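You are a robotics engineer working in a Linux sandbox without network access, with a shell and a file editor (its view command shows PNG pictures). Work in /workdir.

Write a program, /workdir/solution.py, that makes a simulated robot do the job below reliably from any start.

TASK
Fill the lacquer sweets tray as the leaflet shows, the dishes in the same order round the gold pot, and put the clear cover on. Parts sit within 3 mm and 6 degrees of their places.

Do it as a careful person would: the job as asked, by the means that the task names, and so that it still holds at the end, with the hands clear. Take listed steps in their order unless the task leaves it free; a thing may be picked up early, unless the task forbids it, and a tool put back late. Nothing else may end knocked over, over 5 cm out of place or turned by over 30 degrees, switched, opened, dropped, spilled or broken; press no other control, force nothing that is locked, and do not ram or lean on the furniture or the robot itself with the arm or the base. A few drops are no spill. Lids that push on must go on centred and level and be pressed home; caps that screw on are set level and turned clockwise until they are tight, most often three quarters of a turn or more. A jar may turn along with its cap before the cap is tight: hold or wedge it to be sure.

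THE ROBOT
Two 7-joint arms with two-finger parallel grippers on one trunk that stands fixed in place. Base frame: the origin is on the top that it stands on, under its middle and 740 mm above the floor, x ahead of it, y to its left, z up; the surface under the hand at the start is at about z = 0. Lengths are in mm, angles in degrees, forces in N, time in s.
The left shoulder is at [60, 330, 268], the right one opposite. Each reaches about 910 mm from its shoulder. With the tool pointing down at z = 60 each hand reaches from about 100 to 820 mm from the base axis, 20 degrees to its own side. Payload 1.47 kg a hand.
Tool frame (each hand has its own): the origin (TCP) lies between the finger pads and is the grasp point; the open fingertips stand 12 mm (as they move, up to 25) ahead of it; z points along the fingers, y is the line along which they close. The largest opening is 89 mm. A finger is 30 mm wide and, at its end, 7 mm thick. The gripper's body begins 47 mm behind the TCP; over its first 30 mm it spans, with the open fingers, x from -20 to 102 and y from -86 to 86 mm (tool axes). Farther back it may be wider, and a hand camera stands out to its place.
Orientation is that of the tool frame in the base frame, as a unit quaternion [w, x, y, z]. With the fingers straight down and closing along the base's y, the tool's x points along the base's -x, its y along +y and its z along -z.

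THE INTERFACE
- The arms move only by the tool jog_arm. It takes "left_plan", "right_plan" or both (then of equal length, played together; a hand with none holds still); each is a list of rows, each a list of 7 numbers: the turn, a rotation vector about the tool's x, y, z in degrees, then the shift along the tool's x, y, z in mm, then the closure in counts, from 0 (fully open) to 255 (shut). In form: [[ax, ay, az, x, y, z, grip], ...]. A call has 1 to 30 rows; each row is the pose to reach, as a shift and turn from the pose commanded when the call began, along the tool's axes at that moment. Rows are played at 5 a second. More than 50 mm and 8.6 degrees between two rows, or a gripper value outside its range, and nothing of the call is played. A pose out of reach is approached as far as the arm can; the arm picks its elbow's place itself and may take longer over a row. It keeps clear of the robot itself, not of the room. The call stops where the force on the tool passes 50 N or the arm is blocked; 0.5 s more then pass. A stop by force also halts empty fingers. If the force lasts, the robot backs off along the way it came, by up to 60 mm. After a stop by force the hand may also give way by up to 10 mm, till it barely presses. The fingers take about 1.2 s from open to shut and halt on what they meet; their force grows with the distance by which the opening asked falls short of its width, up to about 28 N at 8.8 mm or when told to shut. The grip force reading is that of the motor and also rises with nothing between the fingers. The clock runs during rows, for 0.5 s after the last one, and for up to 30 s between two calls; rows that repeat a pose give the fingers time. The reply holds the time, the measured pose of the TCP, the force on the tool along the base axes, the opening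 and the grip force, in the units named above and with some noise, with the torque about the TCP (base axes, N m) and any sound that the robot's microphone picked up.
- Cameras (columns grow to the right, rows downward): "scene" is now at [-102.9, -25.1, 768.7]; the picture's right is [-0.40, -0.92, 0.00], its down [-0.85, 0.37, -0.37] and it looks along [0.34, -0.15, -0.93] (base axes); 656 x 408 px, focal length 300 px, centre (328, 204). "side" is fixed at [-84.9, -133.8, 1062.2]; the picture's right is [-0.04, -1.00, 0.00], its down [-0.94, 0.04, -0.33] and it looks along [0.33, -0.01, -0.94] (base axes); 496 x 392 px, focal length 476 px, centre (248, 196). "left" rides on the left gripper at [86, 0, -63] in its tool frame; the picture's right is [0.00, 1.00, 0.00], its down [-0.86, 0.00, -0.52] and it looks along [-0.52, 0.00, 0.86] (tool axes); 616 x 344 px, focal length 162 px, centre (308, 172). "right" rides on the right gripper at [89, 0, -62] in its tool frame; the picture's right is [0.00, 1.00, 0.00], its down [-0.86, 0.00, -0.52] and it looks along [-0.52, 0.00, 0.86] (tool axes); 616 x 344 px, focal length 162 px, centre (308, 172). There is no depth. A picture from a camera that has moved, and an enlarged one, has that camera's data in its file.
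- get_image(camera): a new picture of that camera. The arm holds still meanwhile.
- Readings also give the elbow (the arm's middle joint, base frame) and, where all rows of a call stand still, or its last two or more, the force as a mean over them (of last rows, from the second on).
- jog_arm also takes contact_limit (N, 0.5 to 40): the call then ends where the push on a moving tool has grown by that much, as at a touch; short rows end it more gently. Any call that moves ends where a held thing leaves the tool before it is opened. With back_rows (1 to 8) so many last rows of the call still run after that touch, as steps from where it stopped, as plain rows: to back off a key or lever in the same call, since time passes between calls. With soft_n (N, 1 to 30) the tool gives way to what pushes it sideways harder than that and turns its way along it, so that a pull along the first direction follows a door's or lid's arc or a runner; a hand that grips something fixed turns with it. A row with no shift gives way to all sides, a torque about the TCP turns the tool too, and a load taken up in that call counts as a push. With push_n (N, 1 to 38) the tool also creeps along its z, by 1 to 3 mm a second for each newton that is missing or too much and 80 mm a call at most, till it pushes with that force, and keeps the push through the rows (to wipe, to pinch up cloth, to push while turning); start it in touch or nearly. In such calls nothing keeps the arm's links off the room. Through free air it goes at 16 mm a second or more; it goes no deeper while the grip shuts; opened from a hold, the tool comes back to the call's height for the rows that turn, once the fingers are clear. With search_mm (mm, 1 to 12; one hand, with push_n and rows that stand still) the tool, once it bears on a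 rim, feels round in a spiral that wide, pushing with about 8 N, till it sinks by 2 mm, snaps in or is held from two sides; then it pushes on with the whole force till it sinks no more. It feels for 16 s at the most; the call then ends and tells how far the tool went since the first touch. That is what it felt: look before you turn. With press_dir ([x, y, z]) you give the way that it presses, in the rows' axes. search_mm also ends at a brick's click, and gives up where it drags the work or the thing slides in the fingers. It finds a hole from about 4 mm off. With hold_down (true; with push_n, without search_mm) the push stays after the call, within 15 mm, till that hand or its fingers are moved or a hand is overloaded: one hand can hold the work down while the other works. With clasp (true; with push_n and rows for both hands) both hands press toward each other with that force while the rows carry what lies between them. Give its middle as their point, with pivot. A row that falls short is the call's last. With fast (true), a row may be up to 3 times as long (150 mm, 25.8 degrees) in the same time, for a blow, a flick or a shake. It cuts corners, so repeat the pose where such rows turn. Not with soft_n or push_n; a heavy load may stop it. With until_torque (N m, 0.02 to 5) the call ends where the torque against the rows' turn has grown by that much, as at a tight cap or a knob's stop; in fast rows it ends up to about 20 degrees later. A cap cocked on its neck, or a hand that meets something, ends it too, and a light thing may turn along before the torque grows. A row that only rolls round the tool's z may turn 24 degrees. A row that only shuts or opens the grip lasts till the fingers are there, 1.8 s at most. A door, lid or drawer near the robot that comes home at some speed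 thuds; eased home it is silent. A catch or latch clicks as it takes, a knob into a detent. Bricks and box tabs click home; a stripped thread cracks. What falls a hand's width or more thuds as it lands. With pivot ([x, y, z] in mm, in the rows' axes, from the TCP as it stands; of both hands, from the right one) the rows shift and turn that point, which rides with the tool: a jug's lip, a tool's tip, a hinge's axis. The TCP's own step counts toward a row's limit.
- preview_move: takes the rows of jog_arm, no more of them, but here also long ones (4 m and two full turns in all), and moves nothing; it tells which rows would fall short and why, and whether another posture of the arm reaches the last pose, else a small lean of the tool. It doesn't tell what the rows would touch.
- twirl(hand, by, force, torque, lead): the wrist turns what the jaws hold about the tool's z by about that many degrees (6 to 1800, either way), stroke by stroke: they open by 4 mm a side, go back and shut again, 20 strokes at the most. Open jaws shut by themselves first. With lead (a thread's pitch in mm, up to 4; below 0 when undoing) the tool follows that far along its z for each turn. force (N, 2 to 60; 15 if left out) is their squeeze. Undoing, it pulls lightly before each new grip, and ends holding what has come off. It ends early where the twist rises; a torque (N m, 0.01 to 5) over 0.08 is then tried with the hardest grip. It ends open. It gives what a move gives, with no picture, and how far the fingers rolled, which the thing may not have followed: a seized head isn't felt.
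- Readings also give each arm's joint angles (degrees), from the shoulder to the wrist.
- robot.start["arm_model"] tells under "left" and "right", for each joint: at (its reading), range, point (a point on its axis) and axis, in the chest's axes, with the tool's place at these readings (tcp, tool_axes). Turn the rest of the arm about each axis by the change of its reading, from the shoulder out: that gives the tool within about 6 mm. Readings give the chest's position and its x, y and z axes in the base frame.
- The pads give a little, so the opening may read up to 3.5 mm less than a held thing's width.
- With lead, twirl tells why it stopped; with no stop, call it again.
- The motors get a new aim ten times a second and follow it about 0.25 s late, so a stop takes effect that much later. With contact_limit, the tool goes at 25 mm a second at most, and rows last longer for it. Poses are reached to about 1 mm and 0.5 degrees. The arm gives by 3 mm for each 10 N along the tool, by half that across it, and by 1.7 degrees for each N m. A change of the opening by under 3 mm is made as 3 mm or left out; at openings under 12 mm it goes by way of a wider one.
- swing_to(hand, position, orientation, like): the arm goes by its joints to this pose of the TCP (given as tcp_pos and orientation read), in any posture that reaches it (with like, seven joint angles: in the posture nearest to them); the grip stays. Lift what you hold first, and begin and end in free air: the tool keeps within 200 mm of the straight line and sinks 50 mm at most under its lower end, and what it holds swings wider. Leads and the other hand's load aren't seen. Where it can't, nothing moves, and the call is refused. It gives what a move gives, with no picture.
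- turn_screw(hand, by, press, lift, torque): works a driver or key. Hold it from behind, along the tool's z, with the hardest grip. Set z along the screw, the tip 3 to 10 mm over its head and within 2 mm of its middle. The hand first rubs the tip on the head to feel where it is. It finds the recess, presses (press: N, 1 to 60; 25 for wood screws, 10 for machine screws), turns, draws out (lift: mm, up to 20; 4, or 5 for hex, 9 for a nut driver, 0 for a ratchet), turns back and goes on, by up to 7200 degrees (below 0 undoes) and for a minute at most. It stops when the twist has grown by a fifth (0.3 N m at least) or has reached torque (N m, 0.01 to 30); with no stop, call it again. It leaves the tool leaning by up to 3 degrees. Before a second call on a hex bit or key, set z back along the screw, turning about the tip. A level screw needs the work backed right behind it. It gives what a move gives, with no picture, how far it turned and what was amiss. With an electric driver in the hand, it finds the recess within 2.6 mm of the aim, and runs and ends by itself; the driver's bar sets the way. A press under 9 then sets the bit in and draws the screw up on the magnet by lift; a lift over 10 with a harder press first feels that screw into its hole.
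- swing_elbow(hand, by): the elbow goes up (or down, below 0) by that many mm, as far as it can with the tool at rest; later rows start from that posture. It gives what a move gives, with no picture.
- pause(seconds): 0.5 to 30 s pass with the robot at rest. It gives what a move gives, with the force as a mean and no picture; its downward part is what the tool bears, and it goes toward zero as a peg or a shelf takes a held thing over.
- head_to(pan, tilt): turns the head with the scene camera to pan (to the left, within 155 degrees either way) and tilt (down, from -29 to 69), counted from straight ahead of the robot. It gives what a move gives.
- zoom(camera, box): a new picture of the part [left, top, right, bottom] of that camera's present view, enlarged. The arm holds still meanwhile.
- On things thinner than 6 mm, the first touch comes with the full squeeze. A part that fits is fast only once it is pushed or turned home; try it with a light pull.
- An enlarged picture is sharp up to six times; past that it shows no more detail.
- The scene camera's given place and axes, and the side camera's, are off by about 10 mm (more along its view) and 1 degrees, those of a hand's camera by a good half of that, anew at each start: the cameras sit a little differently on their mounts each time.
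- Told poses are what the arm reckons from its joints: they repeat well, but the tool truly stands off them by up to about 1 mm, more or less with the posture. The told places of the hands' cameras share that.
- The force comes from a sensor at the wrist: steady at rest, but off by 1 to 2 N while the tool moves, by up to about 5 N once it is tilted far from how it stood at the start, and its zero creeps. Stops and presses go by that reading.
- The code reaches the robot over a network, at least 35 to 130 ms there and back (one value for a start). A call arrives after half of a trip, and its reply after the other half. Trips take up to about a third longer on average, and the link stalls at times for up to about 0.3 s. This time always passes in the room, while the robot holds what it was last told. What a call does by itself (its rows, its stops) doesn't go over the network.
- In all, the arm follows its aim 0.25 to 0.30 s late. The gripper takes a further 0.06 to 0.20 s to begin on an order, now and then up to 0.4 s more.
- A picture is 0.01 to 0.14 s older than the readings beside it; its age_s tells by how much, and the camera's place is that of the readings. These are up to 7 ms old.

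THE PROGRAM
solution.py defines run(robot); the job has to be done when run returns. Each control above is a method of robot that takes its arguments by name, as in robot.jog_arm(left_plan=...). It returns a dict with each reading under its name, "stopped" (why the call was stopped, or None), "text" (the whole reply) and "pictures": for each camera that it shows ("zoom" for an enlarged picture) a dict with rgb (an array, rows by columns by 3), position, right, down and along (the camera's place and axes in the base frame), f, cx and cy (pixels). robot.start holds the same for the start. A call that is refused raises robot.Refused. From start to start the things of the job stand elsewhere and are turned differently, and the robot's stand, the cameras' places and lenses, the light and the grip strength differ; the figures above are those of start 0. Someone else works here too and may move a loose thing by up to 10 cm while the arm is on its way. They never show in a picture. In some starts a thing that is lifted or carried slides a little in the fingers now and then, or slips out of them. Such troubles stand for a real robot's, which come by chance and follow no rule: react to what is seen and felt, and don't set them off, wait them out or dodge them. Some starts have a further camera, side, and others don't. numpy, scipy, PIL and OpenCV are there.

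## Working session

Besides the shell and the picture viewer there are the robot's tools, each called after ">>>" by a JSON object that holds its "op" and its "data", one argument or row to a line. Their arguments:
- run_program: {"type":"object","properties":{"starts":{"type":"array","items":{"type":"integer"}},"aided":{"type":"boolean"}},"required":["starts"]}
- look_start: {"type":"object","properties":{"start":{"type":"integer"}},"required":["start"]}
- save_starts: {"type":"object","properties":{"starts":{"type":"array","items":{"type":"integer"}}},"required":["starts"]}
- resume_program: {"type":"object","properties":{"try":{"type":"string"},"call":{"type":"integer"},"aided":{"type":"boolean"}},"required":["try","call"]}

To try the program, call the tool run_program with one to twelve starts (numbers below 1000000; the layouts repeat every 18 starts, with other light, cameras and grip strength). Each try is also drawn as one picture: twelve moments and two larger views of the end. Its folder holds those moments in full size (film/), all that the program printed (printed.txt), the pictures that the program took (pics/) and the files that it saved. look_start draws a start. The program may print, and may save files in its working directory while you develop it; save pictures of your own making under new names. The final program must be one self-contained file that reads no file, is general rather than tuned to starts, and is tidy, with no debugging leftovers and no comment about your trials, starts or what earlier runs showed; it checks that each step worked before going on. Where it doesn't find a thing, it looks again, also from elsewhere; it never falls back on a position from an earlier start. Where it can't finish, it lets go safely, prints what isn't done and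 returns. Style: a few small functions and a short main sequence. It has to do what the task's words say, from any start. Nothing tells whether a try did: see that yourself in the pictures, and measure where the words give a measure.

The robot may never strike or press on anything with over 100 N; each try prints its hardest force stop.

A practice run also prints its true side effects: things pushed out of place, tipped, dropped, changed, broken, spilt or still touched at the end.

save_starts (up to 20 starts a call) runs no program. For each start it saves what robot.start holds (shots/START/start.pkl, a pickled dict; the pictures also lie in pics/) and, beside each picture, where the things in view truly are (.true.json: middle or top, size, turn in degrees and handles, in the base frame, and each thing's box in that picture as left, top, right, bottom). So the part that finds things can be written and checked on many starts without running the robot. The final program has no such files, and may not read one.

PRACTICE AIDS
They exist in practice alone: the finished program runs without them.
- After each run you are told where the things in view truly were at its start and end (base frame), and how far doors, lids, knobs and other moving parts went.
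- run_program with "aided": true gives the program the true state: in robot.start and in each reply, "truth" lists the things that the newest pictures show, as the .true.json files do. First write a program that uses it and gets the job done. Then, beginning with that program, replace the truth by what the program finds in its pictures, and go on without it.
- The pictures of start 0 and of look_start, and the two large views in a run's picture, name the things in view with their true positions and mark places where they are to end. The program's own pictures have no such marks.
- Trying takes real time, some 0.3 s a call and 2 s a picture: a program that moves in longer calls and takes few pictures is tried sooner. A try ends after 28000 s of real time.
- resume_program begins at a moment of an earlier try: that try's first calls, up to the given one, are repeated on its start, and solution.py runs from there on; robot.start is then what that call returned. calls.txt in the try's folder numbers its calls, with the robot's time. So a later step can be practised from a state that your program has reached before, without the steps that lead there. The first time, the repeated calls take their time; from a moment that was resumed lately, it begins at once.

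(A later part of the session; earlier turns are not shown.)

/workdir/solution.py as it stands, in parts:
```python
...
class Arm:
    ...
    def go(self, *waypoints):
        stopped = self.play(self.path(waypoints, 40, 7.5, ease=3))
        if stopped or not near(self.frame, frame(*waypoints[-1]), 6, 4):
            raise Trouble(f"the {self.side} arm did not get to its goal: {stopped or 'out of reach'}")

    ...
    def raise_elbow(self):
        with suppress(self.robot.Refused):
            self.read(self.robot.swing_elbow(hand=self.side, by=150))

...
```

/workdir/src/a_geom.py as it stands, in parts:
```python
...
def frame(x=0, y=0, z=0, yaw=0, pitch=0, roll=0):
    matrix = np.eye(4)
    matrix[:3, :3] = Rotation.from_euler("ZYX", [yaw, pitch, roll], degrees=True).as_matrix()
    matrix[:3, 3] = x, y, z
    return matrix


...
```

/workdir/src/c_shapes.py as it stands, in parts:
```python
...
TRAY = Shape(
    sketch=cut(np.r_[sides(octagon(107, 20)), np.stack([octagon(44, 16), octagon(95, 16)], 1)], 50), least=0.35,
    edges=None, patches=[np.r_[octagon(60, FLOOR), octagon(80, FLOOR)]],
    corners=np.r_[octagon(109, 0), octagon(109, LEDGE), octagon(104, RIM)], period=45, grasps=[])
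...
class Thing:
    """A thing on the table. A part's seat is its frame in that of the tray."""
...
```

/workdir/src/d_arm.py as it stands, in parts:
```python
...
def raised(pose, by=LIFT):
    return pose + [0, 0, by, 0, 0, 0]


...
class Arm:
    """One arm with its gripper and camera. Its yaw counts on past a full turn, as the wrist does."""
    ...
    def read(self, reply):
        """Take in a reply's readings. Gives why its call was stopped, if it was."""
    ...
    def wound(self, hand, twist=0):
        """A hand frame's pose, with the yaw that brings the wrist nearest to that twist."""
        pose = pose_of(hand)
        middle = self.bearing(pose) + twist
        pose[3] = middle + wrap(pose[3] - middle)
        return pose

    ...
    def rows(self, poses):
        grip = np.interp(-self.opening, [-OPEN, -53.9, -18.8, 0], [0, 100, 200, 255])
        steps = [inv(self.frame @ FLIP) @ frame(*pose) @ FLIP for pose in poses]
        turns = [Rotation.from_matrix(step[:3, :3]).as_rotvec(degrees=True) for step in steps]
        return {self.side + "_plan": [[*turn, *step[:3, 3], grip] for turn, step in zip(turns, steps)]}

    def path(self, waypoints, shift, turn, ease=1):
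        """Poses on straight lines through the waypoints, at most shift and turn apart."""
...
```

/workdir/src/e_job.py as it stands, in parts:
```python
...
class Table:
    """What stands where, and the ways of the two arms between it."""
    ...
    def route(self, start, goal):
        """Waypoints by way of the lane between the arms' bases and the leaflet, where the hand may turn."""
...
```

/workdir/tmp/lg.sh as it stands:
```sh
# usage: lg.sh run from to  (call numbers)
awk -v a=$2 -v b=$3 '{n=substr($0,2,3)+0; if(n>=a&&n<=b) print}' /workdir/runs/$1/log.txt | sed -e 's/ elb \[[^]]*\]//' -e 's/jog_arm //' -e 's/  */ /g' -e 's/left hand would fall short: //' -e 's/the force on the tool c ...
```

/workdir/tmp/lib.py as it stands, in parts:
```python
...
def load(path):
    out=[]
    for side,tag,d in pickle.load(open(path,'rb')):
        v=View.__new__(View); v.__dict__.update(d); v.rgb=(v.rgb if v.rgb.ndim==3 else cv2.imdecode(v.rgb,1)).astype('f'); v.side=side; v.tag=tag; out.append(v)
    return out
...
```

```bash
cd /workdir; python3 - <<'E'
import pickle,numpy as np,re,glob
s=pickle.load(open('/workdir/shots/0/start.pkl','rb'))
m=s['arm_model']['left']
print({k:v for k,v in m.items() if k not in('at','range','point','axis')})
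for f in sorted(glob.glob('/workdir/runs/012_start*/log.txt')):
    t=open(f).read()
    print(f[-14:-8],[(a[0],round(float(b.split()[4]))) for a,b in re.findall(r'   plan (\w+) \[(.*?)\]',t)])
    for side in('left','right'):
        J=np.array([eval(x) for x in re.findall(side+r' \d+ tcp.*? J (\[.*?\])',t)]); E=np.array([eval(x) for x in re.findall(side+r' \d+ tcp.*? elb (\[.*?\])',t)])
        print('   ',side,J.min(0),J.max(0),E.min(0).round(),E.max(0).round())
E
grep -h "robot's body" runs/012_start*/log.txt | sed 's/hand would fall short: //' | cut -c1-150 | awk 'NR%4==0'; grep -B3 -A6 -m1 "robot's body" runs/012_start3/log.txt | cut -c1-200
```

```text
{'slides': [False, False, False, False, False, False, False], 'tcp': [376.4, 107.9, 57.5], 'tool_axes': [[-1.0, -0.0003, -0.0004], [-0.0003, 1.0, -0.0002], [0.0004, -0.0002, -1.0]]}
start1 [('l', -20), ('l', 0), ('l', 0), ('r', 12), ('r', 0), ('l', -20), ('l', 0), ('l', 0), ('l', 0), ('l', 12), ('l', 0), ('r', 0)]
    left [-114  -66  -56   46  -37   18 -162] [ 97  47 171 175  53  95 173] [-133.   46.  356.] [228. 469. 565.]
    right [-171  -56  -58  102  -72   31 -102] [ 56  64 172 169  21 109 151] [-148. -563.  420.] [ 232. -144.  565.]
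start2 [('l', 0), ('l', 0), ('l', 0), ('l', 0), ('l', 0), ('l', 0)]
    left [ -32  -52  -45   70  -19   30 -137] [ 73  33  45 142  11  93 148] [-111.  143.  486.] [195. 498. 564.]
    right [ -64  -35  -33   96  -12   47 -127] [ 27   4  36 152  21  84 142] [ -67. -364.  533.] [ 124. -232.  565.]
start3 [('r', 0), ('r', 0), ('l', 0), ('l', 0), ('l', 0), ('l', 0), ('l', 20), ('r', 0), ('l', 0), ('l', 0), ('r', 0)]
    left [ -47  -57  -77   96  -38   26 -151] [104  33  61 181  20  92 137] [-135.  140.  469.] [201. 536. 565.]
    right [ -73  -56  -48   80  -29   28 -141] [ 87  45 129 172  53  90 131] [-137. -476.  406.] [213. -69. 566.]
start4 [('r', 0), ('l', 0), ('l', 0), ('r', 12), ('l', 0), ('l', 0), ('l', 0)]
    left [ -25  -60  -56  101  -49   26 -154] [ 72  48  71 179  36  98 130] [-133.  170.  446.] [285. 518. 565.]
    right [-170  -51  -24   94  -35   40 -138] [ 66  55 173 157  60  98 122] [-111. -497.  448.] [ 144. -110.  559.]
start5 [('l', 0), ('l', 0), ('r', 12), ('r', 0), ('l', 0), ('l', 0), ('l', 0)]
    left [-175  -41  -53   99  -45   32 -142] [ 69  78 175 171  47 116 146] [-135.  109.  374.] [127. 591. 565.]
    right [ -70  -58  -25   77  -41   31 -138] [ 63  50 129 160  61  85 131] [-102. -436.  394.] [226. -66. 565.]
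start6 [('r', 0), ('l', 0), ('l', 0), ('l', 0), ('l', 20), ('l', -20), ('l', 0), ('l', 0)]
    left [ -25  -56  -57   56  -42   22 -176] [ 86  57  31 175  39 100 123] [-108.   69.  386.] [175. 500. 566.]
    right [ -56  -60  -52  112  -28   26 -105] [ 57  -6  29 171  25  86 141] [-167. -520.  453.] [  61. -196.  564.]
[ 52  112.2] preview left left row 10, 11, 12 (row 10: the arm would meet the robot's body; short by 26.0 mm and 48.0 degrees; another posture of the 
[257  479.6] preview left left row 3, 4, 5, 6, 7, 8, 9, 10, 11 (row 3: the arm would meet the robot's body; short by 24.0 mm and 44.0 degrees; another
[261  479.6] preview left left row 10, 11, 12 (row 10: the arm would meet the robot's body; short by 26.0 mm and 93.0 degrees; another posture of the 
[265  479.6] preview left left row 9, 10, 11 (row 9: the arm would meet the robot's body; short by 53.0 mm and 91.0 degrees; another posture of the ar
[ 67  141.4] preview right right row 3, 4, 5, 6, 7, 8 (row 3: the arm would meet the robot's body; short by 18.0 mm and 33.0 degrees; another posture 
[127  236.1] preview left left row 9, 10, 11 (row 9: the arm would meet the robot's body; short by 3.0 mm and 6.0 degrees; another posture of the arm 
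[106  216.5] preview right right row 4, 5, 6, 7, 8 (row 4: the arm would meet the robot's body; short by 17.0 mm and 25.0 degrees; another posture of 
[121  237.6] preview right right row 4, 5, 6, 7, 8, 9 (row 4: the arm would meet the robot's body; short by 17.0 mm and 25.0 degrees; another posture 
[130  237.6] preview right right row 4, 5, 6, 7, 8, 9, 10, 11, 12, 13, 14, 15 (row 4: the arm would meet the robot's body; short by 12.0 mm and 19.0 d
[ 49  104.3] preview left left row 9, 10, 11 (row 9: the arm would meet the robot's body; short by 13.0 mm and 19.0 degrees; another posture of the ar
[148  283.9] preview left left row 3, 4, 5 (row 3: the arm would meet the robot's body; short by 15.0 mm and 0.0 degrees; another posture of the arm r
[155  290.5] preview left left row 5 (row 5: the arm would meet the robot's body; short by 69.0 mm and 0.0 degrees; another posture of the arm reaches
[159  290.5] preview left left row 3, 4, 5 (row 3: the arm would meet the robot's body; short by 13.0 mm and 0.0 degrees; another posture of the arm r
[ 45  108.4]    found [('cover', array([ 272.5, -440.1,   22.4]))]
[ 45  108.4] >> plan orange dish
[ 46  110.3] swing_elbow right 0 tcp [330.0, -426.8, 329.9] w 88.7 F [0.2, -0.5, 0.1] elb [-63.9, -270.1, 531.9] J [-24, -38, 3, 133, 2, 85, -22] 
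[ 47  110.3] preview right right hand would fall short: row 4, 5, 6, 7, 8, 9 (row 4: the arm would meet the robot's body; short by 12.0 mm and 20.0 degrees; another posture of the arm reaches the last
[ 48  110.3] preview right every row is in reach
[ 48  110.3]    plan right [  0.    0.   45.4 -90.    0.    0. ] to [293.1 -67.1   6.   55.8   0.    0. ]
[ 48  110.3] >> approach orange dish
[ 49  117.6] jog_arm right 30 tcp [360.1, 99.4, 131.4] w 66.1 F [-0.1, -0.5, 0.0] elb [22.1, -130.0, 485.2] J [-65, -39, 110, 110, 42, 63, 20] 
[ 50  118.5] jog_arm right 1 tcp [373.0, 98.0, 131.6] w 66.1 F [-0.1, -0.8, 0.2] elb [28.8, -127.2, 483.0] J [-67, -39, 110, 109, 42, 63, 19] 
[ 51  118.5] look 13
```

```bash
cd /workdir; cat src/a_geom.py src/b_vision.py src/c_shapes.py src/d_arm.py src/e_job.py > solution.py; cat >> solution.py <<'E'

def run(robot):
    np.set_printoptions(precision=0, suppress=True, linewidth=200)
    s = robot.start
    arm = Arm.__new__(Arm); arm.robot, arm.side, arm.sign, arm.shoulder, arm.opening = robot, "right", -1, np.array([60, -330]), 66
    arm.read(s)
    table = Table.__new__(Table); table.arm = arm; table.tray = Thing("t", TRAY); table.tray.frame = frame(253, -127)
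    take = arm.wound(frame(373, 99, 45, 187))
    way = [*table.route(arm.pose, raised(take)), take, raised(take)]
    print(np.array(way))
    for size in (2000, 120), (200, 40), (80, 20), (50, 10):
        poses = arm.path(way, *size)[:30]
        print(size, len(poses), robot.preview_move(**arm.rows(poses))["text"][:200])
    poses = arm.path(way[:-2], 40, 7.5)
    for k in range(0, len(poses), 6):
        r = robot.jog_arm(**arm.rows(poses[k:k + 6])); arm.read(r)
        print(arm.pose, np.array(arm.joints), r["right_elbow"], [l for l in r["text"].split("\n") if "reach" in l])
E
```

```text
(no output)
```

>>> {"op": "resume_program", "data": {
  "try": "012_start3",
  "call": 46
}}

```text
start 3: the program ran to its end; ended at 121 s after 10 calls; force stops 0; side effects: none; picture: runs/014_start3/film.png
truly, at the start (base frame, mm): lacquer sweets tray middle [253.0, -127.0, 13.0], turned -79.0 degrees; red date dish middle [258.0, 165.0, 18.0], turned -6.0 degrees; white melon seed dish middle [441.0, 363.0, 18.0], turned -130.0 degrees; green pumpkin seed dish middle [402.0, 205.0, 18.0], turned -89.0 degrees; orange kumquat dish middle [373.0, 99.0, 18.0], turned 97.0 degrees; blue lotus seed dish middle [265.0, 351.0, 18.0], turned 177.0 degrees; pink peanut dish middle [263.0, 259.0, 18.0], turned 99.0 degrees; yellow walnut dish middle [72.0, 218.0, 18.0], turned -145.0 degrees; purple raisin dish middle [97.0, 111.0, 18.0], turned -1.0 degrees; gold candy pot middle [517.0, 212.0, 28.0], turned -27.0 degrees; clear cover middle [273.0, -440.0, 37.0], turned -113.0 degrees; leaflet middle [547.0, -125.0, 133.0], turned -94.0 degrees; battery candle middle [330.0, 385.0, 37.0], turned 90.0 degrees; lantern roof middle [355.0, 530.0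, 30.0], turned -95.0 degrees; brass thumb nut middle [210.0, 405.0, 9.0], turned 90.0 degrees; brass thumb nut middle [210.0, 470.0, 9.0], turned 90.0 degrees
truly, at the end (base frame, mm): lacquer sweets tray middle [253.0, -127.0, 13.0], turned -79.0 degrees; red date dish middle [258.0, 165.0, 18.0], turned -6.0 degrees; white melon seed dish middle [441.0, 363.0, 18.0], turned -130.0 degrees; green pumpkin seed dish middle [402.0, 205.0, 18.0], turned -89.0 degrees; orange kumquat dish middle [373.0, 99.0, 18.0], turned 97.0 degrees; blue lotus seed dish middle [265.0, 351.0, 18.0], turned 177.0 degrees; pink peanut dish middle [263.0, 259.0, 18.0], turned 99.0 degrees; yellow walnut dish middle [72.0, 218.0, 18.0], turned -145.0 degrees; purple raisin dish middle [97.0, 111.0, 18.0], turned -1.0 degrees; gold candy pot middle [517.0, 212.0, 28.0], turned -27.0 degrees; clear cover middle [273.0, -440.0, 37.0], turned -113.0 degrees; leaflet middle [547.0, -125.0, 133.0], turned -94.0 degrees; battery candle middle [330.0, 385.0, 37.0], turned 90.0 degrees; lantern roof middle [355.0, 530.0, 30.0], turned -95.0 degrees; lantern base middle [280.0, 750.0, 76.0], turned -90.0 degrees; leaflet middle [563.0, 730.0, 133.0], turned -90.0 degrees
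[[ 280. -427.  330.   -0.    0.   -0.]
 [ 280. -252.  263.   62.    0.   -0.]
 [ 280.  -76.  197.  125.    0.   -0.]
 [ 280.   99.  130.  187.    0.    0.]
 [ 373.   99.  130.  187.    0.    0.]
 [ 373.   99.   45.  187.    0.    0.]
 [ 373.   99.  130.  187.    0.    0.]]
(2000, 120) 7 right hand would fall short: row 4, 5, 6, 7 (row 4: the arm would meet the robot's body; short by 12.0 mm and 20.0 degrees; another posture of the arm reaches the last pose)
(200, 40) 10 right hand would fall short: row 7, 8, 9, 10 (row 7: the arm would meet the robot's body; short by 6.0 mm and 21.0 degrees; another posture of the arm reaches the last pose)
(80, 20) 19 right hand would fall short: row 13, 14, 15, 16, 17, 18, 19 (row 13: the arm would meet the robot's body; short by 3.0 mm and 21.0 degrees; another posture of the arm reaches the last pose)
(50, 10) 29 right hand would fall short: row 23, 24, 25, 26, 27, 28, 29 (row 23: the arm would meet the robot's body; short by 2.0 mm and 21.0 degrees; another posture of the arm reaches the last pose)
[ 280. -349.  301.   28.   -0.    0.] [-13. -53.   5. 146.   4.  87. -38.] [-136.1, -279.9, 486.1] []
[ 280. -232.  256.   69.    1.   -0.] [  7. -50.  13. 151.   9.  79. -56.] [-131.0, -342.0, 496.0] []
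[ 280. -115.  212.  111.   -0.   -0.] [ 22. -34.  20. 148.  12.  64. -77.] [-59.9, -358.9, 539.0] []
[280.   2. 167. 152.   0.   0.] [  30.  -10.   26.  137.    5.   52. -100.] [45.1, -312.2, 565.0] []
[311.  99. 131. 187.  -0.  -0.] [  33.   13.   28.  119.   -8.   49. -122.] [141.1, -248.0, 542.0] []
[373.  98. 130. 187.  -0.   0.] [  30.   20.   26.  111.  -10.   52. -126.] [172.0, -238.1, 528.0] []
```

```bash
cd /workdir; python3 - <<'E'
s=open('solution.py').read()
i=s.index("    print(np.array(way))")
s=s[:i]+'''    home = arm.pose.copy(); J0 = list(arm.joints)
    for n, yaw in (30, 187), (10, 187), (30, 7), (10, 7), (5, 7):
        take = arm.wound(frame(373, 99, 45, yaw))
        poses = arm.path(table.route(arm.pose, raised(take)), 40, 7.5)
        for k in range(0, len(poses), n):
            r = robot.jog_arm(**arm.rows(poses[k:k + n])); arm.read(r)
        print(n, len(poses), arm.pose, np.array(arm.joints), r["right_elbow"], [l[:120] for l in r["text"].split("\\n") if "reach" in l])
        arm.raise_elbow(); print("   raised", np.array(arm.joints))
        arm.go(np.r_[300, 0, 330, 30, 0, 0], home)
        arm.read(robot.swing_to(hand="right", position=s["right_tcp_pos"], orientation=s["right_orientation"], like=J0)); print("   home", np.array(arm.joints))
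'''
open('solution.py','w').write(s)
E
```

```text
(no output)
```

>>> {"op": "resume_program", "data": {
  "try": "012_start3",
  "call": 46
}}

```text
start 3: the program ran to its end; ended at 197 s after 30 calls; force stops 0; side effects: none; picture: runs/015_start3/film.png
truly, at the start (base frame, mm): lacquer sweets tray middle [253.0, -127.0, 13.0], turned -79.0 degrees; red date dish middle [258.0, 165.0, 18.0], turned -6.0 degrees; white melon seed dish middle [441.0, 363.0, 18.0], turned -130.0 degrees; green pumpkin seed dish middle [402.0, 205.0, 18.0], turned -89.0 degrees; orange kumquat dish middle [373.0, 99.0, 18.0], turned 97.0 degrees; blue lotus seed dish middle [265.0, 351.0, 18.0], turned 177.0 degrees; pink peanut dish middle [263.0, 259.0, 18.0], turned 99.0 degrees; yellow walnut dish middle [72.0, 218.0, 18.0], turned -145.0 degrees; purple raisin dish middle [97.0, 111.0, 18.0], turned -1.0 degrees; gold candy pot middle [517.0, 212.0, 28.0], turned -27.0 degrees; clear cover middle [273.0, -440.0, 37.0], turned -113.0 degrees; leaflet middle [547.0, -125.0, 133.0], turned -94.0 degrees; battery candle middle [330.0, 385.0, 37.0], turned 90.0 degrees; lantern roof middle [355.0, 530.0, 30.0], turned -95.0 degrees; brass thumb nut middle [210.0, 405.0, 9.0], turned 90.0 degrees; brass thumb nut middle [210.0, 470.0, 9.0], turned 90.0 degrees
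truly, at the end (base frame, mm): lacquer sweets tray middle [253.0, -127.0, 13.0], turned -79.0 degrees; red date dish middle [258.0, 165.0, 18.0], turned -6.0 degrees; white melon seed dish middle [441.0, 363.0, 18.0], turned -130.0 degrees; green pumpkin seed dish middle [402.0, 205.0, 18.0], turned -89.0 degrees; orange kumquat dish middle [373.0, 99.0, 18.0], turned 97.0 degrees; blue lotus seed dish middle [265.0, 351.0, 18.0], turned 177.0 degrees; pink peanut dish middle [263.0, 259.0, 18.0], turned 99.0 degrees; yellow walnut dish middle [72.0, 218.0, 18.0], turned -145.0 degrees; purple raisin dish middle [97.0, 111.0, 18.0], turned -1.0 degrees; gold candy pot middle [517.0, 212.0, 28.0], turned -27.0 degrees; clear cover middle [273.0, -440.0, 37.0], turned -113.0 degrees; lantern roof middle [355.0, 530.0, 30.0], turned -95.0 degrees; brass thumb nut middle [210.0, 600.0, 9.0], turned 90.0 degrees; lantern base middle [280.0, 750.0, 76.0], turned -90.0 degrees; brass thumb nut middle [210.0, 535.0, 9.0], turned 90.0 degrees; leaflet middle [563.0, 730.0, 133.0], turned -90.0 degrees
30 32 [373.  98. 129. 187.  -0.  -0.] [  30.   20.   26.  111.  -10.   52. -126.] [172.1, -239.1, 528.0] []
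   raised [  30.   19.   26.  111.  -10.   52. -126.]
   home [-24. -38.   3. 133.   2.  84. -22.]
10 32 [373.  98. 130. 187.  -0.   0.] [  31.   20.   25.  111.  -10.   52. -126.] [171.1, -237.9, 527.8] []
   raised [  31.   19.   25.  111.  -10.   52. -126.]
   home [-24. -38.   3. 133.   2.  85. -22.]
30 20 [372. 100. 131.   7.   0.   0.] [-68. -39. 111. 108.  41.  63.  19.] [30.8, -126.9, 484.1] []
   raised [-109.  -18.  161.  111.    8.   52.   42.]
   home [-24. -38.   3. 133.   2.  85. -22.]
10 20 [373. 100. 130.   7.  -0.  -0.] [-68. -39. 111. 108.  41.  62.  20.] [30.9, -127.1, 484.0] []
   raised [-109.  -18.  162.  111.    7.   51.   42.]
   home [-24. -38.   3. 133.   2.  85. -22.]
5 20 [373. 100. 130.   7.  -0.   0.] [-68. -39. 111. 108.  41.  62.  19.] [30.9, -127.0, 483.9] []
   raised [-108.  -19.  160.  111.    8.   51.   42.]
   home [-24. -38.   3. 133.   2.  85. -22.]
```

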